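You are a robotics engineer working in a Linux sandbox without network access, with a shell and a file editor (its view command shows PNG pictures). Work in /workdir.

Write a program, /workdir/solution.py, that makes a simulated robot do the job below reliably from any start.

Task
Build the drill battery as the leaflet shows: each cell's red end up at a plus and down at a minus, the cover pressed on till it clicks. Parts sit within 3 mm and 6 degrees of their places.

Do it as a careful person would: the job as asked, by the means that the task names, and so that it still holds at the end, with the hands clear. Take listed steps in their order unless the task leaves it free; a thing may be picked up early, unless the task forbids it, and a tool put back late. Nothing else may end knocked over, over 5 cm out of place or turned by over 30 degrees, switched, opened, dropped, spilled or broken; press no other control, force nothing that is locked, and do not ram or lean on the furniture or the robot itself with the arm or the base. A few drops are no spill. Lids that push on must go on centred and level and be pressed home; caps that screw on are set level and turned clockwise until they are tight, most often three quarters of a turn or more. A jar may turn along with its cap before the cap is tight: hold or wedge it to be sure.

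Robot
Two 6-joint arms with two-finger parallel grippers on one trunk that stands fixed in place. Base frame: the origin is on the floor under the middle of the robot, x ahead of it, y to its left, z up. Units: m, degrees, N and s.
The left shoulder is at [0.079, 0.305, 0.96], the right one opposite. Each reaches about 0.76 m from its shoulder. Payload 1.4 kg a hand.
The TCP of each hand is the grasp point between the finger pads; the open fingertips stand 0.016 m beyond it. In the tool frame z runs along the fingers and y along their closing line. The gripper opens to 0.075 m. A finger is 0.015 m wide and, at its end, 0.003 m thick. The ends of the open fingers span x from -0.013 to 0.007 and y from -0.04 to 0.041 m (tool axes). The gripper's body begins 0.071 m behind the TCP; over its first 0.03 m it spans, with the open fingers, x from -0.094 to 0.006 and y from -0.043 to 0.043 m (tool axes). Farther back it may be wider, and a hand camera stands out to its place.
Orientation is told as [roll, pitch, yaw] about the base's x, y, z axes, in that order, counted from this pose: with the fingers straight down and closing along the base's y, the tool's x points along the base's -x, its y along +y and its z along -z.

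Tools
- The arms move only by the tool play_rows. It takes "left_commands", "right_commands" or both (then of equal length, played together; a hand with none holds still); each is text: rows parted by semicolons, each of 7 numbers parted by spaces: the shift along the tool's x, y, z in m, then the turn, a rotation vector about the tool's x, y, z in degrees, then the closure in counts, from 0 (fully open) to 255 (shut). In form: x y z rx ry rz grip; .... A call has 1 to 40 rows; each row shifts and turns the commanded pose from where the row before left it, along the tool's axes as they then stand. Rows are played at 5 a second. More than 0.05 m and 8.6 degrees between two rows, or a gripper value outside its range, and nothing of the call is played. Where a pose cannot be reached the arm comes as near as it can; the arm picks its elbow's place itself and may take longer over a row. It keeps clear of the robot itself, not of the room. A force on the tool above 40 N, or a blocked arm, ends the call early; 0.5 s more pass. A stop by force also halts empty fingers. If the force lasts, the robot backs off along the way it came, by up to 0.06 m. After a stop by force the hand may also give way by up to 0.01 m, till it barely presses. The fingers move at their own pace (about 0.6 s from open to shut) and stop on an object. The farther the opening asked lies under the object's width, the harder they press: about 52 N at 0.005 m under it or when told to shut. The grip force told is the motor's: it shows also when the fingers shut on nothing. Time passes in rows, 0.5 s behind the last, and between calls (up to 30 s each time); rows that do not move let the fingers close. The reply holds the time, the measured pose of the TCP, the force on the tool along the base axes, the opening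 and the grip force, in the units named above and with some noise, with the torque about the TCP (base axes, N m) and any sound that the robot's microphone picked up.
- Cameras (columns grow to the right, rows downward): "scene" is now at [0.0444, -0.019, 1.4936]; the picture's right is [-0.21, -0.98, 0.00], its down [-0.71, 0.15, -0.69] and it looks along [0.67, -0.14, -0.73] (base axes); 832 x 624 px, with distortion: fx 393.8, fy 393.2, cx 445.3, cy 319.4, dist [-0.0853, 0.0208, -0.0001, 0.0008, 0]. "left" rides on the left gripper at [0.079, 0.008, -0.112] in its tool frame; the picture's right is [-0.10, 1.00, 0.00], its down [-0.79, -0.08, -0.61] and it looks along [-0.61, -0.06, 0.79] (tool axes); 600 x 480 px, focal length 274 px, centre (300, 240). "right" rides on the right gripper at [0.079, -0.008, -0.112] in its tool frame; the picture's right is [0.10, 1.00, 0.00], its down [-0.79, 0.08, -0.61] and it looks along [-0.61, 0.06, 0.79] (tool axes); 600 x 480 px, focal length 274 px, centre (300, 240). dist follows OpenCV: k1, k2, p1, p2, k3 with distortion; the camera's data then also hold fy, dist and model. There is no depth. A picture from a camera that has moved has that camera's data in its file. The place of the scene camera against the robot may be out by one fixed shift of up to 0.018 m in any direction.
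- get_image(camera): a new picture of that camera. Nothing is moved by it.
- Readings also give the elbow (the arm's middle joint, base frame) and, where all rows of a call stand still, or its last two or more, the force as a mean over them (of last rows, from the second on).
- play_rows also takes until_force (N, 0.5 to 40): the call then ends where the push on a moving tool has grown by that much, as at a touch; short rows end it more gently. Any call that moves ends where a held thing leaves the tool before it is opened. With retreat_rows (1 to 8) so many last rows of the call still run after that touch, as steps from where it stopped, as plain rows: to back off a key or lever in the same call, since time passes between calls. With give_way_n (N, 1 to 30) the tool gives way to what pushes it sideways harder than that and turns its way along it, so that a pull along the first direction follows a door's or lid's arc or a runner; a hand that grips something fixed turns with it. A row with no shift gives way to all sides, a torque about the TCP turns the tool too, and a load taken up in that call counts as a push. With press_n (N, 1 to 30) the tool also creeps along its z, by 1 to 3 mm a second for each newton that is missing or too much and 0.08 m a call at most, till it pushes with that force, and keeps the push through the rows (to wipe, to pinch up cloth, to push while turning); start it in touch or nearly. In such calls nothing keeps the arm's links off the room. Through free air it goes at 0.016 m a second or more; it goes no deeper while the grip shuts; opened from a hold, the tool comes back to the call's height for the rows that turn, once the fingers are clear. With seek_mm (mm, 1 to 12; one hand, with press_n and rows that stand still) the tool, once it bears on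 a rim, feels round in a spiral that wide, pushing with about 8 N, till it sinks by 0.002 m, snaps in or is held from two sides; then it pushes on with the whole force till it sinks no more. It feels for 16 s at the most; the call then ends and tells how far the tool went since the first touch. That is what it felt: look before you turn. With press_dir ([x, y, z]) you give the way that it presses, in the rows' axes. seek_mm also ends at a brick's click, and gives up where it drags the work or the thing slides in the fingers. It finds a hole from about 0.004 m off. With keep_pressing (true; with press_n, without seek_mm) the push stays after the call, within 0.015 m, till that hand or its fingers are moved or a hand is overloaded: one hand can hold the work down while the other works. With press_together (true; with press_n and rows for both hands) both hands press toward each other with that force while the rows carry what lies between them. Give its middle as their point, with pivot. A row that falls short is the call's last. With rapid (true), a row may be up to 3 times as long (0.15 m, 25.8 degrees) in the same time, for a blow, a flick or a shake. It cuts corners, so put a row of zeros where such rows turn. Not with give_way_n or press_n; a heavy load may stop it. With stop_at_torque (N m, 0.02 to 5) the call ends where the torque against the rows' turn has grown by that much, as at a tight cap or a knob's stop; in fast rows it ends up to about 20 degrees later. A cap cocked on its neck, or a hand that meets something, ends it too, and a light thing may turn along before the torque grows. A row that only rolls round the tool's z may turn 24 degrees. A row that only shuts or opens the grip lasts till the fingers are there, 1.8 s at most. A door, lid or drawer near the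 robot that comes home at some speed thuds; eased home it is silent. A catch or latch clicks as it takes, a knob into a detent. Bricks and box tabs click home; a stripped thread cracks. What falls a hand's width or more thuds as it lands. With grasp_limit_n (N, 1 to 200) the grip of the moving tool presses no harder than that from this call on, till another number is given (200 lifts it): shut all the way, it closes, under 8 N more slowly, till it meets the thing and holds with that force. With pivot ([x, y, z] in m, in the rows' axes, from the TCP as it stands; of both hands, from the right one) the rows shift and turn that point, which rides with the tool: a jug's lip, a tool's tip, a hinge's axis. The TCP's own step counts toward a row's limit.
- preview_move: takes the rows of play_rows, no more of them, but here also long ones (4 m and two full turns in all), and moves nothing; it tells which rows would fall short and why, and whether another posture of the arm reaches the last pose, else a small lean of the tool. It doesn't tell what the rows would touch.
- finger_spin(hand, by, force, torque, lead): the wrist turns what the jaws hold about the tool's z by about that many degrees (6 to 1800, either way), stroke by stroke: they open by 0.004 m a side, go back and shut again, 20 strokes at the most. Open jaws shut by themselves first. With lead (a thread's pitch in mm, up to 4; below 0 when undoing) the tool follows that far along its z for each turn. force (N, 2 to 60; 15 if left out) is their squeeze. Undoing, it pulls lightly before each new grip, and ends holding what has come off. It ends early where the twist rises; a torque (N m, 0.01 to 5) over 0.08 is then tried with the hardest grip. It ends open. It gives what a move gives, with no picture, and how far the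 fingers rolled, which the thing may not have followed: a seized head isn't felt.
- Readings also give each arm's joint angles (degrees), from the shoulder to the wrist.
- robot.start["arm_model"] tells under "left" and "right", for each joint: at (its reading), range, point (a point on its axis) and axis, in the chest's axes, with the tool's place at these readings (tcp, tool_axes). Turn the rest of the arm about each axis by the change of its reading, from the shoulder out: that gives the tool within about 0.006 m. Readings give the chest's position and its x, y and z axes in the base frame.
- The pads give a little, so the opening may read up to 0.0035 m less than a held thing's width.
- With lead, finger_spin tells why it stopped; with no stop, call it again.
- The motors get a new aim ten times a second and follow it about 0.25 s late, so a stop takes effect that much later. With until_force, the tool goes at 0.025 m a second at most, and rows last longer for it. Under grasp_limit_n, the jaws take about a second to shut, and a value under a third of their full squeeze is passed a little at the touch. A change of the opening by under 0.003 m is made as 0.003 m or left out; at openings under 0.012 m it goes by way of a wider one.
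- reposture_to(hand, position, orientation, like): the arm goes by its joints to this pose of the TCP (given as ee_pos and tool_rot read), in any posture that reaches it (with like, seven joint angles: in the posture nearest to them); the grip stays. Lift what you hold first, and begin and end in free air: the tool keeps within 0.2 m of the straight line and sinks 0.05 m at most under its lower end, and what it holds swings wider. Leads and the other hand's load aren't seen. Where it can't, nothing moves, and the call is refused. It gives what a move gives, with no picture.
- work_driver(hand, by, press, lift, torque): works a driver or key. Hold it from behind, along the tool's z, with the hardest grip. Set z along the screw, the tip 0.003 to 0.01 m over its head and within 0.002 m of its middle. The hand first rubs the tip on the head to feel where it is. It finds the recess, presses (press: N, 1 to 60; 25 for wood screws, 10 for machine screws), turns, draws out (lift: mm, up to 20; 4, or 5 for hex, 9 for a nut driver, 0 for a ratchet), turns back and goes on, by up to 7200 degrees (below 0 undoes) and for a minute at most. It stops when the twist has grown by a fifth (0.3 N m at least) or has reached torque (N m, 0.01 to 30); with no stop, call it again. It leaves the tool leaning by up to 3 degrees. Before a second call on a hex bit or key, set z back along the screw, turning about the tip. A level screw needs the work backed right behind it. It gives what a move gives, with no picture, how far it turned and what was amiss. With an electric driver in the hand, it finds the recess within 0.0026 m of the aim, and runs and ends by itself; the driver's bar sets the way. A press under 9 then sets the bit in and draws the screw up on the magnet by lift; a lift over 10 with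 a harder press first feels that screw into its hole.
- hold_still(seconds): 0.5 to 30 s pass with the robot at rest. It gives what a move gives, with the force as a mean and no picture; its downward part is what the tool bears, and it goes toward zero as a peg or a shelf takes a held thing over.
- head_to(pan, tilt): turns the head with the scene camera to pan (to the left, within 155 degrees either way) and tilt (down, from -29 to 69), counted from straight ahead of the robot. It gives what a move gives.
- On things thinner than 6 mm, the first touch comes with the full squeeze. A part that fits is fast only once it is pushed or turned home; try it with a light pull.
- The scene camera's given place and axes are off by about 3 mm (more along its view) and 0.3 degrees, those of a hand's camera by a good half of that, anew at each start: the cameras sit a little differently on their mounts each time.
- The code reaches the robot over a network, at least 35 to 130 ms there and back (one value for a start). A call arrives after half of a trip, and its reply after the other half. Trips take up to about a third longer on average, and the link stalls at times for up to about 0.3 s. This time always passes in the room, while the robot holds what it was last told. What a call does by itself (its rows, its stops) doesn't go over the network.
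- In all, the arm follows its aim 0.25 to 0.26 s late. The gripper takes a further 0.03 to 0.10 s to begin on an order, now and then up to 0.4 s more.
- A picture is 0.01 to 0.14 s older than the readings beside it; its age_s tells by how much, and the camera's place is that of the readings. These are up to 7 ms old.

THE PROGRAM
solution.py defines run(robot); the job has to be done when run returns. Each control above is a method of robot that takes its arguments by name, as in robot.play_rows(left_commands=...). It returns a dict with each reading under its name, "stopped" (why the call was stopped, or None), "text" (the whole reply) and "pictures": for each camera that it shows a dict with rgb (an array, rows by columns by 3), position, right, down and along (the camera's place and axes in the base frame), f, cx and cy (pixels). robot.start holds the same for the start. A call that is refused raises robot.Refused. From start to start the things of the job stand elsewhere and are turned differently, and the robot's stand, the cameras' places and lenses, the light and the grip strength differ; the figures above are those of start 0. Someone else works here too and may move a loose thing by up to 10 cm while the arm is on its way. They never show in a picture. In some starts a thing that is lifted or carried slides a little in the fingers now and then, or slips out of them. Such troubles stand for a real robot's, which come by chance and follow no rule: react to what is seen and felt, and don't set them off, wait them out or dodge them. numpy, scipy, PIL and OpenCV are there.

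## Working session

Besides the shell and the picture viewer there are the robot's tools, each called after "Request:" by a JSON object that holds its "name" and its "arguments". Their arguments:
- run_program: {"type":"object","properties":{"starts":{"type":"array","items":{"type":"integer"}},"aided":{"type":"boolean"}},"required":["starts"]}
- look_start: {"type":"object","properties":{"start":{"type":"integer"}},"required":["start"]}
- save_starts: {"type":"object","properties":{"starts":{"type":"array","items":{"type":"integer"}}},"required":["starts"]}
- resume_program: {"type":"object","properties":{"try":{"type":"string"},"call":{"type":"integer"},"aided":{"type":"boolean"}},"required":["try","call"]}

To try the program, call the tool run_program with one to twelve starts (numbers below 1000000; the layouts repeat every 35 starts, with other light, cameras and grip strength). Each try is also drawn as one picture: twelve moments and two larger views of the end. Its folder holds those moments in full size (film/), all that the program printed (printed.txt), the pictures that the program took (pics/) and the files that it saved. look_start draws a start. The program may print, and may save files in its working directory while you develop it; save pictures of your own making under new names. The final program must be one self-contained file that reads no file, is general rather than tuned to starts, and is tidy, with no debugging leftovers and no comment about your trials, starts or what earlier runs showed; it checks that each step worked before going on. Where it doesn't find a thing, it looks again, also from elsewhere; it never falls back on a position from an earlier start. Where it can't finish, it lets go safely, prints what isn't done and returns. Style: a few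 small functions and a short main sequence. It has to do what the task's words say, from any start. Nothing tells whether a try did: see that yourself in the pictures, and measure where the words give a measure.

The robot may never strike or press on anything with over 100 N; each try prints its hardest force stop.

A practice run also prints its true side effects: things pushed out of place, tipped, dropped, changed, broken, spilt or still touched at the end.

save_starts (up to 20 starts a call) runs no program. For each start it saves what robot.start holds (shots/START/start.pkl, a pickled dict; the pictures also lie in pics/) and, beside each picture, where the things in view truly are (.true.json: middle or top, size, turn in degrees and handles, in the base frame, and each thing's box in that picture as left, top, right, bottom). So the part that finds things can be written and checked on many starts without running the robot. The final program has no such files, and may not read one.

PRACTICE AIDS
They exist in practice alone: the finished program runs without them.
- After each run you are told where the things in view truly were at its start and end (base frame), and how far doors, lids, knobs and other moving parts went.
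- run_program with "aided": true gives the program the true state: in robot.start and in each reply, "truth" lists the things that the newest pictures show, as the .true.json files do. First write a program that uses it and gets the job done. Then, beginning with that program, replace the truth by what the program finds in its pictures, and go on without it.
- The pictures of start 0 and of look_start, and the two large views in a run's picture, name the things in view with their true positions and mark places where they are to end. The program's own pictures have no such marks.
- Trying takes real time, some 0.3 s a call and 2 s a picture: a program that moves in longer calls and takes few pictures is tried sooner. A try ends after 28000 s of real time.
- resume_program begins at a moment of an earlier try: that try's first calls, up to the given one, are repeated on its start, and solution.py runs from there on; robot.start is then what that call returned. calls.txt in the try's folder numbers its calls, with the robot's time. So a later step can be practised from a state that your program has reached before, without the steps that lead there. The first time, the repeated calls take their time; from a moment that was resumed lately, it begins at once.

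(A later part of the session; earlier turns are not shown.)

```bash
cd /workdir; for d in runs/016_*; do echo $d; grep "SETBACK\|BLOCKED\|TEXT\|push" $d/notes.txt | cut -c1-130; done
```

```text
runs/016_start0
[114 162] BLOCKED [ 1.6 -1.  25.8 -0.1 -0.6  0.3] [-0.7 -0.   0.5  0.   0.   0. ]
[170 236] BLOCKED [ 3.7 -0.7 25.8 -0.3 -0.8 -0.1] [ 0.4 -0.  -0.2  0.   0.   0. ]
[176 241] BLOCKED [-2.5  0.5 25.7  0.4 -0.4 -0.3] [-1.4  0.1  0.7  0.   0.   0. ]
[185 248] BLOCKED [ 6.1 -2.7 25.9 -0.7 -1.  -0.2] [ 0.1 -0.  -0.1  0.   0.   0. ]
[196 258] BLOCKED [ 4.1 -1.9 25.8 -0.4 -1.   0.2] [ 0. -0. -0.  0.  0.  0.]
[208 269] BLOCKED [ 4.1 -2.2 25.8 -0.3 -1.2  0. ] [-0.1  0.   0.1  0.   0.   0. ]
[253 324] BLOCKED [-0.7 -0.2 25.8  0.2 -0.2  0.3] [-0.8 -0.   0.6  0.   0.   0. ]
[259 329] BLOCKED [ 0.  -0.2 25.8  0.2 -0.4 -0.5] [-0.4 -0.   0.3  0.   0.   0. ]
[267 335] BLOCKED [ 2.6 -0.3 25.8  0.  -0.7 -0.4] [ 0.9  0.  -0.6  0.   0.   0. ]
[277 344] BLOCKED [ 3.5 -0.7 25.8 -0.3 -0.7  0.1] [ 1.   0.1 -0.7  0.   0.   0. ]
[327 402] BLOCKED [-3.2 -1.9 25.8 -0.7 -0.2 -0.3] [-0.5  0.   0.3  0.   0.   0. ]
[337 411] BLOCKED [-0.5  0.3 25.8 -0.1 -0.4  0.2] [-0.1  0.   0.   0.   0.   0. ]
[349 421] BLOCKED [-1.6 -1.  25.8 -0.6 -0.5 -0.2] [ 0.1 -0.  -0.1  0.   0.   0. ]
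[361 432] BLOCKED [ 1.2  0.9 25.8 -0.1 -1.  -0.1] [ 0.6 -0.  -0.5  0.   0.   0. ]
[371 441] BLOCKED [-1.1 -0.1 25.8 -0.4 -0.8 -0.3] [ 0.5 -0.  -0.4  0.   0.   0. ]
[441 515] BLOCKED [-1.8  0.4 25.8  0.3 -0.1  0.1] [-1.2  0.1  0.6  0.   0.   0. ]
[453 526] BLOCKED [ 0.1  0.4 25.8  0.1 -0.3  0.2] [-0.1  0.   0.1  0.   0.   0. ]
[512 606] TEXT None ['heard: snap']
[512 606] push 16 [-0.6 -2.4  0.5 -0.2 -0.  -0.1] [-2.7, -1.3, 0.6] [0.11, 0.16, -0.08]
runs/016_start1
[106 174] BLOCKED [ 5.5 -3.4 25.8 -1.  -0.9  0.1] [ 0.4  0.  -0.5  0.   0.   0. ]
[167 243] BLOCKED [ 9.2 -2.6 25.8  0.1 -1.4  0.2] [ 1.4  0.1 -1.3  0.   0.   0. ]
[179 254] BLOCKED [ 5.2 -1.9 25.8  0.2 -0.9 -0.3] [ 1.3  0.1 -1.2  0.   0.   0. ]
[186 260] BLOCKED [ 5.7 -1.3 25.8 -0.1 -0.9 -0.1] [ 1.9  0.1 -1.8  0.   0.   0. ]
[188 261] SETBACK the cell with its red end down is not seen in the hand
[195 286] BLOCKED [ 5.1  3.2 55.8  0.2 -0.8  0.2] [0. 0. 0. 0. 0. 0.]
[210 300] BLOCKED [ 3.3  0.5 36.1 -0.1 -0.7 -0.1] [0. 0. 0. 0. 0. 0.]
[227 316] BLOCKED [ 7.5  1.4 25.8  0.  -1.5  0.4] [ 1.1  0.1 -1.1  0.   0.   0. ]
[266 370] BLOCKED [ 3.4 -1.6 25.8 -0.4 -0.3 -0.3] [ 0.9 -0.  -0.9  0.   0.   0. ]
[277 380] BLOCKED [ 2.4 -1.9 25.8  0.2 -0.8 -0.2] [ 0.7 -0.  -0.6  0.   0.   0. ]
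[335 448] BLOCKED [ 3.9 -0.8 25.8  0.  -0.6 -0. ] [ 0.2 -0.  -0.2  0.   0.   0. ]
[343 456] BLOCKED [ 2.9 -0.  25.8  0.1 -0.7 -0.2] [ 0. -0. -0.  0.  0.  0.]
[344 458] BLOCKED [ 7.   1.5 35.9  0.1 -1.   0. ] [ 0. -0. -0.  0.  0.  0.]
[361 474] BLOCKED [ 0.1  0.4 25.8  0.  -0.7  0.3] [-1.   0.1  1.1  0.   0.   0. ]
[367 479] BLOCKED [ 3.8 -0.6 25.8 -0.2 -1.1 -0.1] [ 0. -0. -0.  0.  0.  0.]
[379 491] BLOCKED [ 3.7 -0.6 25.8 -0.2 -0.9  0.1] [-0.  0.  0.  0.  0.  0.]
[433 554] BLOCKED [ 4.1  0.2 25.9  0.2 -1.   0. ] [ 1.7 -0.1 -0.8  0.   0.   0. ]
[439 559] BLOCKED [ 1.9 -1.7 25.8  0.1 -1.  -0.4] [ 1.6 -0.1 -0.8  0.   0.   0. ]
[446 566] BLOCKED [-0.8  0.3 25.7  0.1 -0.6  0.4] [-0.2  0.   0.1  0.   0.   0. ]
[457 576] BLOCKED [ 3.5  0.  25.9 -0.  -1.   0.1] [ 1.2 -0.  -0.6  0.   0.   0. ]
[516 659] TEXT None ['heard: snap']
[516 659] push 16 [-0.1 -2.1  1.7 -0.4 -0.2  0.1] [5.9, 3.4, 0.5] [-0.28, 0.27, -0.09]
runs/016_start10
[44 92] BLOCKED [ 3.4  1.8 25.8  0.4 -0.3  0.2] [ 1.2 -0.1 -1.4  0.   0.   0. ]
[86 137] BLOCKED [ 9.4  4.3 25.8  1.  -1.   0.1] [ 1.4 -0.1 -1.5  0.   0.   0. ]
[97 147] BLOCKED [ 3.4  1.2 25.8  0.3 -0.2  0.6] [ 1.3 -0.1 -1.3  0.   0.   0. ]
[109 157] BLOCKED [-0.7  0.5 25.8 -0.1  0.3  0.1] [-0.2  0.   0.2  0.   0.   0. ]
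[120 166] BLOCKED [ 3.1  0.9 25.8 -0.  -0.5  0.2] [ 1.2 -0.1 -1.2  0.   0.   0. ]
[130 175] BLOCKED [ 6.1  7.  25.8  1.2 -0.9  0.1] [ 1.4 -0.1 -1.5  0.   0.   0. ]
[141 184] BLOCKED [ 5.   4.9 25.8  0.5 -0.7  0.3] [ 1.3 -0.1 -1.4  0.   0.   0. ]
[151 192] BLOCKED [ 5.8  4.7 25.8  0.6 -0.9  0.1] [ 1.5 -0.1 -1.6  0.   0.   0. ]
[155 195] SETBACK the cell with its red end up does not go in
[175 231] BLOCKED [ 2.3 -1.7 25.8 -0.2 -0.4 -0.4] [ 0.3 -0.  -0.3  0.   0.   0. ]
[185 240] BLOCKED [ 2.1 -2.1 25.8 -0.7 -0.7 -0.1] [ 0.2 -0.  -0.2  0.   0.   0. ]
[194 248] BLOCKED [ 2.9 -3.7 25.8 -1.4 -0.6 -0.4] [ 0.3 -0.  -0.4  0.   0.   0. ]
[204 256] BLOCKED [ 2.9 -4.  25.8 -0.9 -0.7 -0.2] [ 0.2 -0.  -0.2  0.   0.   0. ]
[215 266] BLOCKED [ 2.8 -4.3 25.8 -0.7 -0.8 -0.4] [ 0.1 -0.  -0.1  0.   0.   0. ]
[225 274] BLOCKED [ 1.9 -1.  25.8 -0.2 -0.6  0.1] [ 0.1 -0.  -0.2  0.   0.   0. ]
[232 280] BLOCKED [ 2.8 -2.4 25.8 -0.5 -0.6  0.1] [ 0.2 -0.  -0.2  0.   0.   0. ]
[241 288] SETBACK the cell with its red end up does not go in
[296 364] BLOCKED [ 2.1  0.9 25.8  0.1 -0.2  0.1] [ 0.7 -0.  -0.5  0.   0.   0. ]
[350 439] TEXT stopped in row 5 (right hand): the held thing left the tool; the commanded pose is now the measured one ['stopped i
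[350 439] SETBACK the right arm stopped: stopped in row 5 (right hand): the held thing left the tool; the commanded pose is now th
[419 532] BLOCKED [ 0.2  0.3 25.8  0.3 -0.2 -0.2] [-0.7 -0.   0.4  0.   0.   0. ]
[435 547] BLOCKED [ 0.9  0.5 25.8  0.1 -0.2  0.2] [-0.6 -0.   0.4  0.   0.   0. ]
[447 557] BLOCKED [ 0.6  0.4 25.8  0.2 -0.2 -0.1] [-0.7 -0.   0.5  0.   0.   0. ]
[463 572] BLOCKED [-0.9  0.1 25.8 -0.1 -0.3  0.4] [-1.6 -0.1  1.1  0.   0.   0. ]
[516 641] TEXT stopped in row 7 (left hand): the held thing left the tool; the commanded pose is now the measured one ['stopped in
[516 641] SETBACK the left arm stopped: stopped in row 7 (left hand): the held thing left the tool; the commanded pose is now the 
[547 708] BLOCKED [ 4.4  0.1 25.8  0.1 -0.6 -0. ] [ 1.1 -0.1 -0.7  0.   0.   0. ]
[563 733] SETBACK the cell with its red end down is not where it was
[575 780] SETBACK the cell with its red end down is not where it was
[587 831] SETBACK the cell with its red end down is not where it was
[599 879] SETBACK the cell with its red end down is not where it was
[611 928] SETBACK the cell with its red end down is not where it was
[623 973] SETBACK the cell with its red end down is not where it was
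[635 1018] SETBACK the cell with its red end down is not where it was
[647 1064] SETBACK the cell with its red end down is not where it was
runs/016_start11
[54 90] BLOCKED [-0.8 -1.4 25.8 -0.1 -0.1 -0.5] [ 1.3  0.1 -0.7  0.   0.   0. ]
[72 106] BLOCKED [ 5.7 -1.  25.8  0.  -0.5  0.1] [ 3.1  0.2 -1.8  0.   0.   0. ]
[115 160] BLOCKED [ 2.5 -0.4 25.8 -0.1 -0.7  0.1] [ 0.7 -0.1 -0.5  0.   0.   0. ]
[180 231] BLOCKED [ 2.1 -0.  25.8 -0.5 -0.2  0.1] [ 0.5 -0.  -0.5  0.   0.   0. ]
[207 260] BLOCKED [ 4.8  0.2 42.4  0.  -1.   0.3] [0. 0. 0. 0. 0. 0.]
[242 293] BLOCKED [ 0.1  0.3 25.8 -0.3  0.   0.2] [-0.5  0.   0.3  0.   0.   0. ]
[253 302] BLOCKED [ 6.4  1.4 25.8  0.2 -1.1 -0.4] [ 1.2 -0.1 -0.7  0.   0.   0. ]
[316 380] BLOCKED [-1.4 -0.7 25.8 -0.2  0.  -0.1] [-1.5 -0.1  1.   0.   0.   0. ]
[381 453] BLOCKED [ 1.2  0.2 25.8  0.2 -0.2 -0.4] [ 0.  0. -0.  0.  0.  0.]
[388 459] BLOCKED [-0.4  0.2 25.8  0.2 -0.3 -0.2] [-0.9 -0.   0.4  0.   0.   0. ]
[394 465] BLOCKED [-0.2  0.2 25.8  0.  -0.4  0.1] [-0.8 -0.   0.4  0.   0.   0. ]
[401 471] BLOCKED [ 0.7  0.2 25.8  0.1 -0.1 -0.1] [-0.5 -0.   0.3  0.   0.   0. ]
[445 531] BLOCKED [-5.   3.8 10.2  0.7  1.1 -0.2] [0. 0. 0. 0. 0. 0.]
[451 537] BLOCKED [-5.5  2.8 10.9  0.4  1.4 -0. ] [0. 0. 0. 0. 0. 0.]
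[466 552] BLOCKED [-1.1  4.2  9.1  1.3  0.1 -0.1] [0. 0. 0. 0. 0. 0.]
[474 560] BLOCKED [-1.7  2.5 10.   0.7  0.4  0.1] [0. 0. 0. 0. 0. 0.]
[485 570] BLOCKED [-1.4  3.2  8.6  0.7  0.1 -0. ] [0. 0. 0. 0. 0. 0.]
[496 580] BLOCKED [-1.8  1.8  9.6  0.1  0.2 -0. ] [0. 0. 0. 0. 0. 0.]
[514 598] BLOCKED [-1.5  3.9  9.1  0.9  0.   0. ] [0. 0. 0. 0. 0. 0.]
[522 604] SETBACK the link board does not go in
[580 698] BLOCKED [-0.7 -2.8  6.5 -1.1 -0.   0.2] [0. 0. 0. 0. 0. 0.]
[599 717] push 16 [-1.  -0.9  1.8 -0.4  1.2  0.2] [1.9, 1.7, -0.7] [-0.15, -0.03, -0.09]
[600 720] TEXT None ['heard: snap']
[600 720] push 24 [-1.7 -1.2 -0.3 -0.3  1.2  0. ] [2.1, 1.3, -1.3] [-0.27, -0.01, -0.06]
runs/016_start13
[61 120] BLOCKED [ 6.1  5.8 55.3  1.2 -1.3  0.1] [0. 0. 0. 0. 0. 0.]
[186 284] BLOCKED [ 1.  -0.2 25.8  0.1 -0.  -0.4] [ 0.2  0.  -0.1  0.   0.   0. ]
[197 294] BLOCKED [-0.5 -0.1 25.8 -0.1  0.2 -0.1] [-0.7 -0.   0.6  0.   0.   0. ]
[204 301] BLOCKED [ 3.3 -0.9 25.8 -0.3 -0.2  0.5] [ 0.7  0.  -0.5  0.   0.   0. ]
[296 433] BLOCKED [ 5.   1.1 25.9  0.4 -1.1 -0.2] [ 1.3 -0.1 -0.7  0.   0.   0. ]
[345 497] TEXT None ['heard: snap']
[345 497] push 16 [ 0.2 -0.7  1.2 -0.  -0.1 -0.1] [1.8, -1.9, 0.9] [-0.03, 0.17, 0.1]
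runs/016_start17
[35 90] TEXT stopped in row 6 (left hand): the held thing left the tool; the commanded pose is now the measured one ['stopped in r
[35 90] SETBACK the left arm stopped: stopped in row 6 (left hand): the held thing left the tool; the commanded pose is now the me
[79 158] SETBACK the cell with its red end down is not where it was
[85 178] SETBACK the cell with its red end down is not where it was
[111 222] SETBACK the cell with its red end down does not sit in its place
[134 288] BLOCKED [11.   3.8 46.9  0.6 -2.4 -0.2] [0. 0. 0. 0. 0. 0.]
[144 297] BLOCKED [10.9  3.5 47.3  0.5 -2.4  0.1] [0. 0. 0. 0. 0. 0.]
[147 300] BLOCKED [ 8.7  1.9 46.8  0.8 -2.2 -0.2] [0. 0. 0. 0. 0. 0.]
[156 309] BLOCKED [10.1  1.6 47.2  0.6 -2.4 -0.5] [0. 0. 0. 0. 0. 0.]
[161 314] BLOCKED [ 9.3  4.5 47.3  1.2 -2.1 -0. ] [0. 0. 0. 0. 0. 0.]
[168 320] BLOCKED [10.6  5.7 47.5  1.4 -2.4 -0.2] [0. 0. 0. 0. 0. 0.]
[175 326] BLOCKED [ 9.   6.6 47.3  0.9 -2.5 -0.3] [0. 0. 0. 0. 0. 0.]
[182 332] BLOCKED [ 8.9  6.3 47.5  1.5 -2.5 -0.1] [0. 0. 0. 0. 0. 0.]
[182 332] SETBACK the cell with its red end down does not go in
[211 403] BLOCKED [13.3 -0.5 47.1 -0.1 -2.9  0.3] [0. 0. 0. 0. 0. 0.]
[217 408] BLOCKED [12.1 -1.3 47.4 -0.4 -3.1 -0. ] [0. 0. 0. 0. 0. 0.]
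[222 413] BLOCKED [13.2 -2.  47.3 -0.2 -3.  -0.1] [0. 0. 0. 0. 0. 0.]
[227 418] BLOCKED [11.2 -1.7 47.4 -0.3 -2.8 -0.2] [0. 0. 0. 0. 0. 0.]
[230 422] BLOCKED [12.5 -1.8 46.9 -0.3 -3.   0.1] [0. 0. 0. 0. 0. 0.]
[233 425] BLOCKED [12.2 -1.9 46.8 -0.3 -2.7  0.1] [0. 0. 0. 0. 0. 0.]
[238 430] BLOCKED [13.3 -2.3 47.4 -0.2 -2.9 -0.4] [0. 0. 0. 0. 0. 0.]
[243 435] BLOCKED [10.7 -0.9 47.5 -0.1 -2.8 -0.1] [0. 0. 0. 0. 0. 0.]
[243 435] SETBACK the cell with its red end down does not go in
[261 489] BLOCKED [ 8.9  3.5 46.7  1.  -2.1  0.1] [0. 0. 0. 0. 0. 0.]
[269 497] BLOCKED [10.4  5.4 47.9  1.1 -2.2 -0. ] [0. 0. 0. 0. 0. 0.]
[272 500] BLOCKED [11.5  7.6 47.2  1.7 -2.9 -0.4] [0. 0. 0. 0. 0. 0.]
[281 509] BLOCKED [11.6  5.8 47.5  1.2 -2.8 -0.2] [0. 0. 0. 0. 0. 0.]
[287 514] BLOCKED [10.4  6.1 48.   1.6 -2.3  0.2] [0. 0. 0. 0. 0. 0.]
[293 520] BLOCKED [12.1  5.7 47.4  1.6 -2.5 -0.2] [0. 0. 0. 0. 0. 0.]
[299 526] BLOCKED [12.2  5.9 48.1  1.3 -2.6 -0.3] [0. 0. 0. 0. 0. 0.]
[306 532] BLOCKED [13.9 10.9 48.   2.5 -2.9 -0.2] [0. 0. 0. 0. 0. 0.]
[306 532] SETBACK the cell with its red end down does not go in
[336 584] BLOCKED [ 4.   4.1 47.2  0.8 -1.3  0.1] [0. 0. 0. 0. 0. 0.]
[341 588] BLOCKED [ 7.3  3.  47.2  0.9 -1.8 -0.3] [0. 0. 0. 0. 0. 0.]
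[348 594] BLOCKED [ 9.2  5.4 47.2  1.4 -1.9  0. ] [0. 0. 0. 0. 0. 0.]
[356 601] BLOCKED [ 6.4  4.6 47.   1.2 -1.4 -0.5] [0. 0. 0. 0. 0. 0.]
[365 609] BLOCKED [ 6.5  3.6 46.7  0.9 -1.4 -0.1] [0. 0. 0. 0. 0. 0.]
[371 615] BLOCKED [ 5.7  4.9 47.6  1.2 -1.4 -0. ] [0. 0. 0. 0. 0. 0.]
[390 633] BLOCKED [ 5.   4.4 46.8  1.1 -1.6 -0. ] [0. 0. 0. 0. 0. 0.]
[416 658] BLOCKED [-5.1 -8.3 41.6 -1.   0.4  0.4] [0. 0. 0. 0. 0. 0.]
[416 658] SETBACK the cell with its red end down does not go in
[432 691] BLOCKED [11.8  0.1 45.9  0.1 -2.9  0.1] [0. 0. 0. 0. 0. 0.]
[440 698] BLOCKED [11.3 -0.2 47.3 -0.1 -2.8 -0.4] [0. 0. 0. 0. 0. 0.]
[443 702] BLOCKED [10.   2.7 46.2  0.3 -2.4  0.1] [0. 0. 0. 0. 0. 0.]
[448 706] BLOCKED [11.2  2.3 46.7  0.6 -2.6  0.2] [0. 0. 0. 0. 0. 0.]
[453 711] BLOCKED [12.   1.9 46.4  0.4 -2.7  0.2] [0. 0. 0. 0. 0. 0.]
[458 716] BLOCKED [10.3  1.7 46.4  0.5 -2.2 -0.1] [0. 0. 0. 0. 0. 0.]
[464 721] BLOCKED [11.2  3.5 46.4  0.5 -2.6  0.3] [0. 0. 0. 0. 0. 0.]
[469 726] BLOCKED [11.4  3.2 46.8  0.6 -2.4  0.3] [0. 0. 0. 0. 0. 0.]
[469 726] SETBACK the cell with its red end down does not go in
runs/016_start18
[142 240] BLOCKED [ 3.4  1.8 25.8 -0.2  0.2  0.4] [ 0.5 -0.  -0.7  0.   0.   0. ]
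[153 250] BLOCKED [ 3.7  4.3 25.8  0.7  0.3  0.2] [ 0.3 -0.  -0.4  0.   0.   0. ]
[165 261] BLOCKED [ 3.4  2.4 25.8  0.2  0.2 -0. ] [ 0.4 -0.  -0.6  0.   0.   0. ]
[176 271] BLOCKED [ 3.8  6.  25.8  1.   0.3  0.4] [ 0.3 -0.  -0.4  0.   0.   0. ]
[187 281] BLOCKED [ 3.8  5.1 25.8  0.8  0.6  0.4] [ 0.1 -0.  -0.2  0.   0.   0. ]
[200 292] BLOCKED [ 3.6  4.6 25.8  0.5  0.4  0.1] [ 0.1 -0.  -0.1  0.   0.   0. ]
[209 302] BLOCKED [ 4.2  6.5 25.8  0.9  0.   0.5] [ 0.1 -0.  -0.2  0.   0.   0. ]
[219 311] SETBACK the cell with its red end down does not go in
[235 346] BLOCKED [ 2.5  7.8 43.4  1.1 -0.   0.7] [0. 0. 0. 0. 0. 0.]
[240 351] BLOCKED [ 1.6  8.7 43.6  1.3 -0.2  0.7] [0. 0. 0. 0. 0. 0.]
[248 358] BLOCKED [ 3.   7.8 43.5  1.1  0.1  0.9] [0. 0. 0. 0. 0. 0.]
[256 366] BLOCKED [ 3.3  8.6 42.7  0.9 -0.3  0.8] [0. 0. 0. 0. 0. 0.]
[266 375] BLOCKED [ 3.   8.4 42.9  1.1 -0.3  0.9] [0. 0. 0. 0. 0. 0.]
[276 385] BLOCKED [ 3.2 11.1 43.8  1.3 -0.2  0.8] [0. 0. 0. 0. 0. 0.]
[287 396] BLOCKED [ 1.4  7.  43.1  0.7 -0.3  0.1] [0. 0. 0. 0. 0. 0.]
[296 404] BLOCKED [ 3.8  9.5 43.   1.2 -0.   1. ] [0. 0. 0. 0. 0. 0.]
[296 404] SETBACK the cell with its red end down does not go in
[336 484] SETBACK the cell with its red end up is not where it was
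[454 653] BLOCKED [ 4.4 -0.5 25.8  0.2 -0.9  0.3] [ 0.7 -0.1 -0.9  0.   0.   0. ]
[496 716] SETBACK the case is not where it was
[508 746] BLOCKED [-1.3  0.6 39.3 -0.   0.2 -0.2] [0. 0. 0. 0. 0. 0.]
[511 749] BLOCKED [-1.1  0.  39.7 -0.   0.2 -0.2] [0. 0. 0. 0. 0. 0.]
[516 753] BLOCKED [ 0.7 -2.9 40.  -0.5 -0.1 -0.1] [0. 0. 0. 0. 0. 0.]
[523 759] BLOCKED [-1.5  0.  39.9  0.2  0.2  0.1] [0. 0. 0. 0. 0. 0.]
[529 764] BLOCKED [-1.7 -0.3 39.1 -0.1  0.  -0.2] [0. 0. 0. 0. 0. 0.]
[536 771] BLOCKED [ 1.3  0.5 39.4 -0.  -0.1  0.2] [0. 0. 0. 0. 0. 0.]
[546 779] BLOCKED [-0.3 -1.  40.1 -0.1 -0.2 -0.1] [0. 0. 0. 0. 0. 0.]
[558 790] BLOCKED [-0.2  1.  39.2 -0.2 -0.2  0.1] [0. 0. 0. 0. 0. 0.]
[562 792] SETBACK the cover does not go in
[595 858] BLOCKED [ 1.   1.1  6.6  0.3 -0.2  0.2] [0. 0. 0. 0. 0. 0.]
[602 864] BLOCKED [-1.8 -1.2  8.1 -0.1  0.3 -0.1] [0. 0. 0. 0. 0. 0.]
[608 870] BLOCKED [ 2.4  1.5  7.6  0.  -0.  -0. ] [0. 0. 0. 0. 0. 0.]
[616 876] BLOCKED [ 0.7 -0.   6.6  0.3 -0.2 -0. ] [0. 0. 0. 0. 0. 0.]
[623 882] BLOCKED [ 2.2  1.7  8.2  0.4 -0.4 -0. ] [0. 0. 0. 0. 0. 0.]
[627 888] push 16 [-0.5 -1.6  3.2  0.  -0.2  0.1] [-2.1, 1.5, 1.3] [-0.21, -0.47, 0.03]
[628 891] TEXT None ['heard: snap']
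[628 891] push 24 [-0.6 -0.2  0.9  0.3 -0.2 -0. ] [-2.5, 2.2, -1.2] [-0.25, -0.16, 0.02]
runs/016_start3
[103 156] TEXT stopped in row 6 (right hand): the held thing left the tool; the commanded pose is now the measured one ['stopped i
[103 156] SETBACK the right arm stopped: stopped in row 6 (right hand): the held thing left the tool; the commanded pose is now th
[109 175] SETBACK the cell with its red end up is not where it was
[115 194] SETBACK the cell with its red end up is not where it was
[121 213] SETBACK the cell with its red end up is not where it was
[127 232] SETBACK the cell with its red end up is not where it was
[133 252] SETBACK the cell with its red end up is not where it was
[139 271] SETBACK the cell with its red end up is not where it was
[145 290] SETBACK the cell with its red end up is not where it was
runs/016_start4
[48 86] BLOCKED [ 3.5  0.5 25.8  0.  -0.7  0.1] [ 1.6  0.1 -2.   0.   0.   0. ]
[190 273] BLOCKED [ 6.5  1.1 25.8  0.  -1.7  0. ] [ 1.4 -0.1 -1.1  0.   0.   0. ]
[220 307] BLOCKED [-1.6  0.2 25.8 -0.3  0.4  0.4] [-0.8  0.1  0.6  0.   0.   0. ]
[222 308] SETBACK the cell with its red end up is not seen in the hand
[239 344] BLOCKED [-0.1 -0.1 25.8 -0.5 -0.1  0.4] [-0.4  0.   0.3  0.   0.   0. ]
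[368 551] BLOCKED [-1.5  1.2 39.3  0.1 -0.2 -0. ] [0. 0. 0. 0. 0. 0.]
[381 566] TEXT None ['heard: snap']
[381 566] push 16 [ 0.4  3.5  1.1  0.  -0.   0.2] [2.0, 0.7, 1.1] [-0.25, 0.19, 0.02]
runs/016_start6
[349 475] TEXT None ['heard: snap']
[349 475] push 16 [-1.4  1.   1.8  0.2  0.   0.3] [-1.6, -1.0, -1.2] [0.1, 0.12, -0.01]
runs/016_start7
[242 355] BLOCKED [-2.3  0.3 25.4 -0.2 -0.   0.1] [-2.6  0.2  1.   0.   0.   0. ]
[251 363] BLOCKED [ 8.3 -0.5 26.1 -0.3 -1.6  0. ] [-0.8  0.1  0.3  0.   0.   0. ]
[258 369] BLOCKED [ 6.1 -1.6 25.9 -0.2 -1.4 -0. ] [-0.3  0.   0.1  0.   0.   0. ]
[262 372] BLOCKED [ 6.1 -0.2 25.8 -0.2 -1.5  0.1] [-0.2  0.   0.1  0.   0.   0. ]
[291 408] BLOCKED [ 2.   0.4  8.5 -0.5 -0.2  0.7] [0. 0. 0. 0. 0. 0.]
[300 416] BLOCKED [-1.4  2.   8.5  0.6  0.1 -0. ] [0. 0. 0. 0. 0. 0.]
[322 454] BLOCKED [ 1.7 -0.2 39.3  0.2 -0.1 -0.4] [0. 0. 0. 0. 0. 0.]
[328 460] BLOCKED [ 0.4  2.  39.9  0.8  0.  -0. ] [0. 0. 0. 0. 0. 0.]
[334 465] BLOCKED [ 0.9  0.8 39.2  0.4 -0.2 -0.4] [0. 0. 0. 0. 0. 0.]
[339 469] BLOCKED [ 2.   0.3 39.7  0.4 -0.4 -0.1] [0. 0. 0. 0. 0. 0.]
[342 472] BLOCKED [ 1.2 -0.8 39.4  0.1  0.  -0.1] [0. 0. 0. 0. 0. 0.]
[354 482] BLOCKED [ 0.4  1.3  6.7 -0.   0.1 -0. ] [0. 0. 0. 0. 0. 0.]
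[368 496] TEXT None ['heard: snap']
[368 496] push 16 [ 0.8  0.1  1.1 -0.   0.   0.1] [-4.1, -3.0, -1.9] [-0.03, -0.12, 0.0]
runs/016_start9
[162 234] BLOCKED [ 3.2  3.5 25.8 -0.   0.1  0.7] [-0.4  0.   0.3  0.   0.   0. ]
[172 242] BLOCKED [ 5.7  4.4 25.8  0.4 -0.9 -0.1] [-0.3  0.   0.2  0.   0.   0. ]
[184 253] BLOCKED [ 6.   6.3 25.8  0.7 -0.9 -0. ] [-0.3  0.   0.3  0.   0.   0. ]
[188 257] BLOCKED [ 6.   5.7 25.8  0.6 -0.9  0.2] [-0.3  0.   0.2  0.   0.   0. ]
[197 265] BLOCKED [ 9.1  6.3 25.8  0.8 -1.1  0. ] [-0.1  0.   0.   0.   0.   0. ]
[198 266] BLOCKED [ 7.3  4.2 36.9  0.8 -1.3 -0.1] [-0.1  0.   0.   0.   0.   0. ]
[199 268] BLOCKED [ 6.   4.1 56.4  0.9 -1.2  0. ] [-0.1  0.   0.   0.   0.   0. ]
[207 275] BLOCKED [ 8.5  7.  57.1  1.  -1.3 -0. ] [-0.1  0.   0.   0.   0.   0. ]
[214 280] SETBACK the cell with its red end up does not go in
[233 316] BLOCKED [ 8.1  1.3 25.8 -0.1 -1.2 -0. ] [ 1.1 -0.1 -1.   0.   0.   0. ]
[239 321] BLOCKED [ 6.6  0.2 25.8 -0.1 -1.4  0.1] [ 1.2 -0.1 -1.2  0.   0.   0. ]
[246 328] BLOCKED [ 4.4  0.7 25.8  0.  -1.1 -0.1] [ 1.3 -0.1 -1.2  0.   0.   0. ]
[257 338] BLOCKED [ 4.6  1.8 25.8  0.2 -0.9  0.4] [ 1.1 -0.1 -1.   0.   0.   0. ]
[328 425] BLOCKED [ 2.3 -0.3 25.8 -0.  -0.2 -0.1] [ 0.7  0.  -0.7  0.   0.   0. ]
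[371 469] BLOCKED [ 0.4 -0.2 25.8 -0.2 -0.3 -0.2] [-0.7 -0.   0.6  0.   0.   0. ]
[411 520] BLOCKED [ 6.1 -3.1 10.7 -0.5 -1.2  0.2] [0. 0. 0. 0. 0. 0.]
[427 535] BLOCKED [ 8.1 -5.2 11.8 -0.8 -1.6  0.1] [0. 0. 0. 0. 0. 0.]
[453 561] BLOCKED [11.2 -6.6  7.3 -0.7 -2.2 -0. ] [0. 0. 0. 0. 0. 0.]
[479 586] BLOCKED [ 7.3 -5.2 10.6 -0.5 -1.4 -0.1] [0. 0. 0. 0. 0. 0.]
[505 611] BLOCKED [ 8.5 -3.5  6.5  0.1 -2.1 -0.1] [0. 0. 0. 0. 0. 0.]
[521 627] BLOCKED [ 2.7 -2.   9.5 -0.3 -0.5  0.1] [0. 0. 0. 0. 0. 0.]
[531 636] BLOCKED [ 1.8 -2.4  9.3 -0.4 -0.3 -0. ] [0. 0. 0. 0. 0. 0.]
[538 641] SETBACK the link board does not go in
[569 687] BLOCKED [-0.   0.6  7.9  0.2  0.3  0.2] [0. 0. 0. 0. 0. 0.]
[590 707] BLOCKED [ 3.1 -1.8  8.8 -0.2 -0.4  0.2] [0. 0. 0. 0. 0. 0.]
[616 732] BLOCKED [12.5 -7.3  6.9 -0.9 -2.3 -0. ] [0. 0. 0. 0. 0. 0.]
[642 757] BLOCKED [11.  -7.5  7.2 -1.  -1.8  0.2] [0. 0. 0. 0. 0. 0.]
[668 782] BLOCKED [12.7 -6.3  7.4 -1.  -2.3  0. ] [0. 0. 0. 0. 0. 0.]
[684 798] BLOCKED [ 3.2 -3.4  9.9 -0.7 -0.8 -0.1] [0. 0. 0. 0. 0. 0.]
[685 798] BLOCKED [ 7.3 -5.9 18.4 -1.4 -1.6 -0.1] [0. 0. 0. 0. 0. 0.]
[726 837] SETBACK the link board does not go in
[764 894] BLOCKED [ 3.9 -2.9  8.5 -0.1 -0.5  0.2] [0. 0. 0. 0. 0. 0.]
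[780 909] BLOCKED [ 7.6 -4.6 10.  -0.5 -0.7  0.1] [0. 0. 0. 0. 0. 0.]
[793 921] BLOCKED [10.4 -6.9  7.6 -0.7 -1.6 -0.1] [0. 0. 0. 0. 0. 0.]
[806 934] BLOCKED [11.8 -6.2  8.1 -0.8 -1.8  0.2] [0. 0. 0. 0. 0. 0.]
[818 945] BLOCKED [10.1 -6.5  8.5 -0.7 -1.4 -0. ] [0. 0. 0. 0. 0. 0.]
[837 963] BLOCKED [ 7.1 -4.2 10.6 -0.7 -1.1  0.2] [0. 0. 0. 0. 0. 0.]
[843 969] BLOCKED [ 8.2 -4.8 10.7 -0.9 -1.5  0.1] [0. 0. 0. 0. 0. 0.]
[853 978] SETBACK the link board does not go in
[873 1014] BLOCKED [ 8.2 -5.   8.3 -0.7 -1.1 -0.2] [0. 0. 0. 0. 0. 0.]
[887 1027] BLOCKED [11.4 -5.9  7.8 -0.8 -1.8 -0.1] [0. 0. 0. 0. 0. 0.]
[906 1045] BLOCKED [ 6.7 -4.  10.  -0.6 -0.8  0. ] [0. 0. 0. 0. 0. 0.]
[919 1057] BLOCKED [11.7 -6.9  7.9 -0.9 -1.8  0. ] [0. 0. 0. 0. 0. 0.]
[932 1069] BLOCKED [10.  -5.5 11.9 -0.8 -1.5 -0.2] [0. 0. 0. 0. 0. 0.]
[946 1082] BLOCKED [11.8 -6.   7.8 -0.8 -1.8 -0.4] [0. 0. 0. 0. 0. 0.]
[959 1095] BLOCKED [11.1 -6.9  8.2 -0.8 -1.6 -0.2] [0. 0. 0. 0. 0. 0.]
[973 1107] SETBACK the link board does not go in
[1032 1185] BLOCKED [ 1.8 -2.9  8.8 -0.4 -0.5 -0.2] [0. 0. 0. 0. 0. 0.]
[1050 1202] BLOCKED [ 1.9 -0.5  9.8 -0.2 -0.4 -0. ] [0. 0. 0. 0. 0. 0.]
[1091 1259] TEXT None ['heard: snap']
[1091 1259] push 16 [ 2.   0.7  0.6  0.3 -0.2 -0.2] [-3.0, -2.5, 1.3] [-0.31, 0.12, 0.01]
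```

```bash
cd /workdir && ls && wc -l parts/*.py && cat parts/a_geometry.py parts/b_shapes.py
```

```text
build.py
cal.py
cal2.py
cal3.py
cal4.py
cal5.py
cal6.py
dev.py
kin0.py
mlog.py
mont.py
old
parts
pics
runs
shots
solution.py
src
start0
stats.py
t1.py
t10.py
t11.py
t12.py
t13.py
t14.py
t15.py
t16.py
t17.py
t18.py
t19.py
t2.py
t20.py
t21.py
t22.py
t3.py
t4.py
t5.py
t6.py
t7.py
t8.py
t9.py
truths.py
v
x_cam.py
x_pulse.py
x_survey.py
  107 parts/a_geometry.py
  114 parts/b_shapes.py
  191 parts/c_vision.py
  144 parts/d_arm.py
   72 parts/e_survey.py
   95 parts/f_plan.py
  381 parts/g_job.py
   41 parts/z_debug.py
 1145 total
"""Builds the drill battery: two rows of cells, the link board, then the cover.

Poses are 4 x 4 matrices in metres; angles are in degrees; the parts' sizes are in millimetres.
"""
from collections import Counter, namedtuple
from contextlib import suppress
from copy import copy
from itertools import cycle, islice, product

import cv2
import numpy as np
from numpy.linalg import inv, norm
from scipy.optimize import least_squares
from scipy.spatial.transform import Rotation


class Setback(Exception):
    """A step did not work out."""


# ---------------------------------------------------------------- geometry

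def shift(x=0.0, y=0.0, z=0.0):
    T = np.tile(np.eye(4), np.broadcast(x, y, z).shape + (1, 1))
    T[..., 0, 3], T[..., 1, 3], T[..., 2, 3] = x, y, z
    return T


def turn(axis, degrees):
    i, j = {"x": (1, 2), "y": (2, 0), "z": (0, 1)}[axis]
    angle = np.radians(degrees)
    T = np.tile(np.eye(4), np.shape(angle) + (1, 1))
    T[..., i, i] = T[..., j, j] = np.cos(angle)
    T[..., j, i], T[..., i, j] = np.sin(angle), -np.sin(angle)
    return T


def pose(position, rotation):
    T = shift(*position)
    T[:3, :3] = rotation.as_matrix()
    return T


def twist(T):
    """A pose as six numbers: shift, then rotation vector in radians."""
    return np.concatenate([T[..., :3, 3], Rotation.from_matrix(T[..., :3, :3]).as_rotvec()], -1)


def untwist(six):
    return pose(six[:3], Rotation.from_rotvec(six[3:]))


def carry(T, points):
    return np.asarray(points) @ np.swapaxes(T[..., :3, :3], -1, -2) + T[..., None, :3, 3]


def unit(v):
    return v / (norm(v, axis=-1, keepdims=True) + 1e-12)


def yaw_of(T):
    return np.degrees(np.arctan2(T[1, 0], T[0, 0]))


def lean_of(T):
    return np.degrees(np.arccos(min(T[2, 2], 1.0)))


def level(T, z):
    return shift(T[0, 3], T[1, 3], z) @ turn("z", yaw_of(T))


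def apart(A, B):
    return norm(A[:2, 3] - B[:2, 3])


# ---------------------------------------------------------------- kinematics

DOWN = turn("y", 180)
WRIST_TO_TCP = shift(0.044, 0, 0.1663)
LOWEST = np.array([-140, -80, 27, -84, 8, -113.0])
HIGHEST = np.array([100, 112, 168, 84, 172, 113.0])


def forward(sign, q):
    """The tool's pose for joint angles q of the left (sign 1) or right (sign -1) arm."""
    q = np.moveaxis(q, -1, 0)
    return (shift(0.06, 0.3 * sign, 0.96) @ turn("z", -sign * q[0]) @ shift(0.02) @ turn("y", q[1])
            @ shift(z=0.264) @ turn("y", q[2] - 90) @ shift(0.245, 0, 0.06) @ turn("y", q[3] - 90)
            @ shift(z=-0.074) @ turn("x", sign * (q[4] - 90)) @ turn("z", sign * q[5]) @ DOWN @ WRIST_TO_TCP)


def inverse(sign, T):
    """Joint angles for tool poses; a pose beyond reach gets a stretched elbow."""
    x, y, z = np.moveaxis((T @ inv(WRIST_TO_TCP))[..., :3, 3] - [0.06, 0.3 * sign, 0.96], -1, 0)
    swing = np.degrees(np.arctan2(y, x))
    M = turn("z", -swing) @ T @ DOWN
    pitch = np.arctan2(M[..., 0, 2], M[..., 2, 2])
    out, up = np.hypot(x, y) - 0.02 + 0.074 * np.sin(pitch), z + 0.074 * np.cos(pitch)
    upper, fore = 0.264, np.hypot(0.245, 0.06)
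    bend = np.arccos(np.clip((out ** 2 + up ** 2 - upper ** 2 - fore ** 2) / (2 * upper * fore), -1, 1))
    shoulder = np.arctan2(out, up) - np.arctan2(fore * np.sin(bend), upper + fore * np.cos(bend))
    elbow = bend + np.arctan2(0.06, 0.245)
    side = np.pi / 2 - sign * np.arcsin(np.clip(M[..., 1, 2], -1, 1))
    roll = sign * np.arctan2(M[..., 1, 0], M[..., 1, 1])
    angles = [np.radians(-sign * swing), shoulder, elbow, pitch + np.pi - shoulder - elbow, side, roll]
    return np.degrees(np.stack(angles, -1))
# ---------------------------------------------------------------- shapes

Solid = namedtuple("Solid", "round frame half colour")

BLACK, PIT, GREY, SILVER = (36, 36, 40), (12, 12, 14), (65, 66, 70), (150, 150, 158)
WHITE, RED, GREEN, ORANGE = (190, 190, 195), (165, 35, 30), (22, 90, 38), (180, 80, 35)
BEIGE, SLATE, WOOD, UNKNOWN = (200, 198, 180), (85, 88, 110), (102, 85, 70), (0, 0, 0)


def box(x, y, z, colour=UNKNOWN):
    low, high = np.array([x, y, z]).T / 1000
    return Solid(False, shift(*(low + high) / 2), np.abs(high - low) / 2, colour)


def rod(x, y, z, width, colour=UNKNOWN, lying=0):
    frame = shift(*np.array([x, y, np.mean(z)]) / 1000) @ turn("x", lying)
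    return Solid(True, frame, np.array([width, width, z[1] - z[0]]) / 2000, colour)


def placed(shape, T):
    return [solid._replace(frame=T @ solid.frame) for solid in shape]


def corners(shape):
    signs = np.array(list(product((1, -1), repeat=3)))
    return np.vstack([carry(solid.frame, signs * solid.half) for solid in shape])


def distance(points, solid):
    """How far each point lies outside the solid."""
    local = np.abs((points - solid.frame[:3, 3]) @ solid.frame[:3, :3])
    if solid.round:
        local[..., 0], local[..., 1] = np.hypot(local[..., 0], local[..., 1]), -1
    over = local - solid.half
    return norm(over.clip(0), axis=-1) + over.max(-1).clip(None, 0)


BENCH, BLOCK_HEIGHT = 0.74, 0.016
CELL_LENGTH, FLOOR, MOUTH, POST_TOP, LEDGE = 0.043, 0.004, 0.0298, 0.056, 0.0226

Pocket = namedtuple("Pocket", "x y plus")
ROWS = [[Pocket(25 * k, 12.4 * side, (k % 2 == 0) == (side < 0)) for k in range(-2, 3)] for side in (1, -1)]


def case_shape():
    """The red post stands at -x, the white one at +x."""
    shape = [box((-61.9, 61.9), (-24.7, 24.7), (0, 3.7), PIT), box((-61.9, 61.9), (-0.6, 0.6), (0, 28.8), PIT),
             rod(-68, 0, (29.8, 54.5), 8, RED), rod(68, 0, (29.8, 54.5), 5, (250, 250, 250))]
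    shape += [box((x - 0.6, x + 0.6), (-24.7, 24.7), (0, 28.8), PIT) for x in (-37.5, -12.5, 12.5, 37.5)]
    for s in (1, -1):
        shape += [box((-77, 77), (s * 24.7, s * 30), (0, 22.6), BLACK),
                  box((s * 61.9, s * 77), (-30, 30), (0, 22.6), BLACK),
                  box((-74.2, 74.2), (s * 24.7, s * 27), (22.6, 29.8), BLACK),
                  box((s * 61.9, s * 74.2), (-27, 27), (22.6, 29.8), BLACK),
                  box((-61.9, 61.9), (s * 24.69, s * 24.7), (0, 29.79), PIT),
                  box((s * 61.89, s * 61.9), (-24.7, 24.7), (0, 29.79), PIT)]
    for x, y, plus in ROWS[0] + ROWS[1]:
        shape += [rod(x, 30.4 * np.sign(y), (13.4, 13.5), 14, RED if plus else WHITE, lying=90),
                  rod(x, y, (3.75, 3.85), 18, (110, 20, 20) if plus else GREY)]
    return shape


def cell_shape(red_up):
    if red_up:
        return [rod(0, 0, (1, 41.4), 22.3, GREEN), rod(0, 0, (34.8, 41), 22.6, RED),
                rod(0, 0, (42.8, 42.9), 19.7, RED), rod(0, 0, (42.9, 43), 8, SILVER)]
    return [rod(0, 0, (8.2, 41.6), 22.3, GREEN), rod(0, 0, (1.5, 8.2), 22.6, RED), rod(0, 0, (42.9, 43), 19.6, SILVER)]


def board_shape():
    shape = [box((-73.5, 73.5), (-24.8, 24.8), (0, 2), ORANGE), box((-35.6, -14.4), (-7.6, 7.6), (2, 48.7), BLACK),
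             rod(-68, 0, (2, 2.1), 9.2, (70, 58, 45)), rod(68, 0, (2, 2.1), 6.2, (70, 58, 45))]
    shape += [box((x - 4, x + 4), (-17, 17), (2, 2.1), WHITE) for x in (-50, 0, 25, 50)]
    return shape + [box((-31, -19), (s * 7.6, s * 8.1), (32.6, 46.6), (200, 130, 30)) for s in (1, -1)]


def cover_shape():
    return [box((-77, 77), (-30, 30), (0, 37), BEIGE), box((-41, -9), (-13, 13), (37, 59.8), BEIGE),
            box((-37.2, -12.8), (-9.1, 9.1), (59.8, 59.9), (70, 68, 55)), box((4, 64), (-17, 17), (37, 37.1), SLATE)]


def leaflet_shape():
    """The leaning sheet with its drawings; the origin lies in the middle of its front foot."""
    drawings = [(170, 217, 106, 195), (162, 227, 6, 96), (167, 223, -93, -4), (157, 230, -192, -104),
                (22, 97, 105, 195), (27, 120, -45, 93), (41, 97, -195, -57)]
    sheet = [box((0, 302), (-210, 210), (-2, 0), (170, 160, 150))]
    return placed(sheet + [box(d[:2], d[2:], (0, 1), GREY) for d in drawings], turn("y", -60))


Kind = namedtuple("Kind", "name shape hull")
PLUS_CELL = Kind("cell with its red end up", cell_shape(True), [rod(0, 0, (0, 43), 22)])
MINUS_CELL = Kind("cell with its red end down", cell_shape(False), PLUS_CELL.hull)
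CASE = Kind("case", case_shape(),
            [box((-77, 77), (-30, 30), (0, 30)), rod(-68, 0, (0, 56), 8), rod(68, 0, (0, 56), 5)])
BOARD = Kind("link board", board_shape(),
             [box((-73.5, 73.5), (-25, 25), (0, 2)), box((-35.6, -14.4), (-7.7, 7.7), (2, 50))])
COVER = Kind("cover", cover_shape(),
             [box((-77, 77), (-30, 30), (0, 37)), box((-41, -9), (-13, 13), (37, 60))])
MAT = Kind("mat", [box((-75, 75), (-130, 130), (0, 3), (70, 95, 120))], [])
LEAFLET = Kind("leaflet", leaflet_shape(), placed([box((0, 305), (-215, 215), (-90, 5))], turn("y", -60)))
CELLS = (PLUS_CELL, MINUS_CELL)
SOCKET = rod(0, 0, (0, 13), 23.5)
PLATFORM = box((-300, 155), (-450, 450), (700, 900))

FINGER = np.array([(7, 0, 16), (7, 3, 16), (-8, 0, 16), (-8, 3, 16), (8, 0, -60), (8, 22, -52), (4, 26, -70),
                   (-68, 0, -70), (-68, 8, -70), (-68, 0, -36), (-68, 8, -36)]) / 1000


def fingers(width):
    """The corners of both fingers in the tool's frame."""
    return [(FINGER + [0, width / 2, 0]) * [1, side, 1] for side in (1, -1)]


PALM = np.array(list(product((-0.094, 0.012), (-0.055, 0.055), (-0.062, -0.1))))
```

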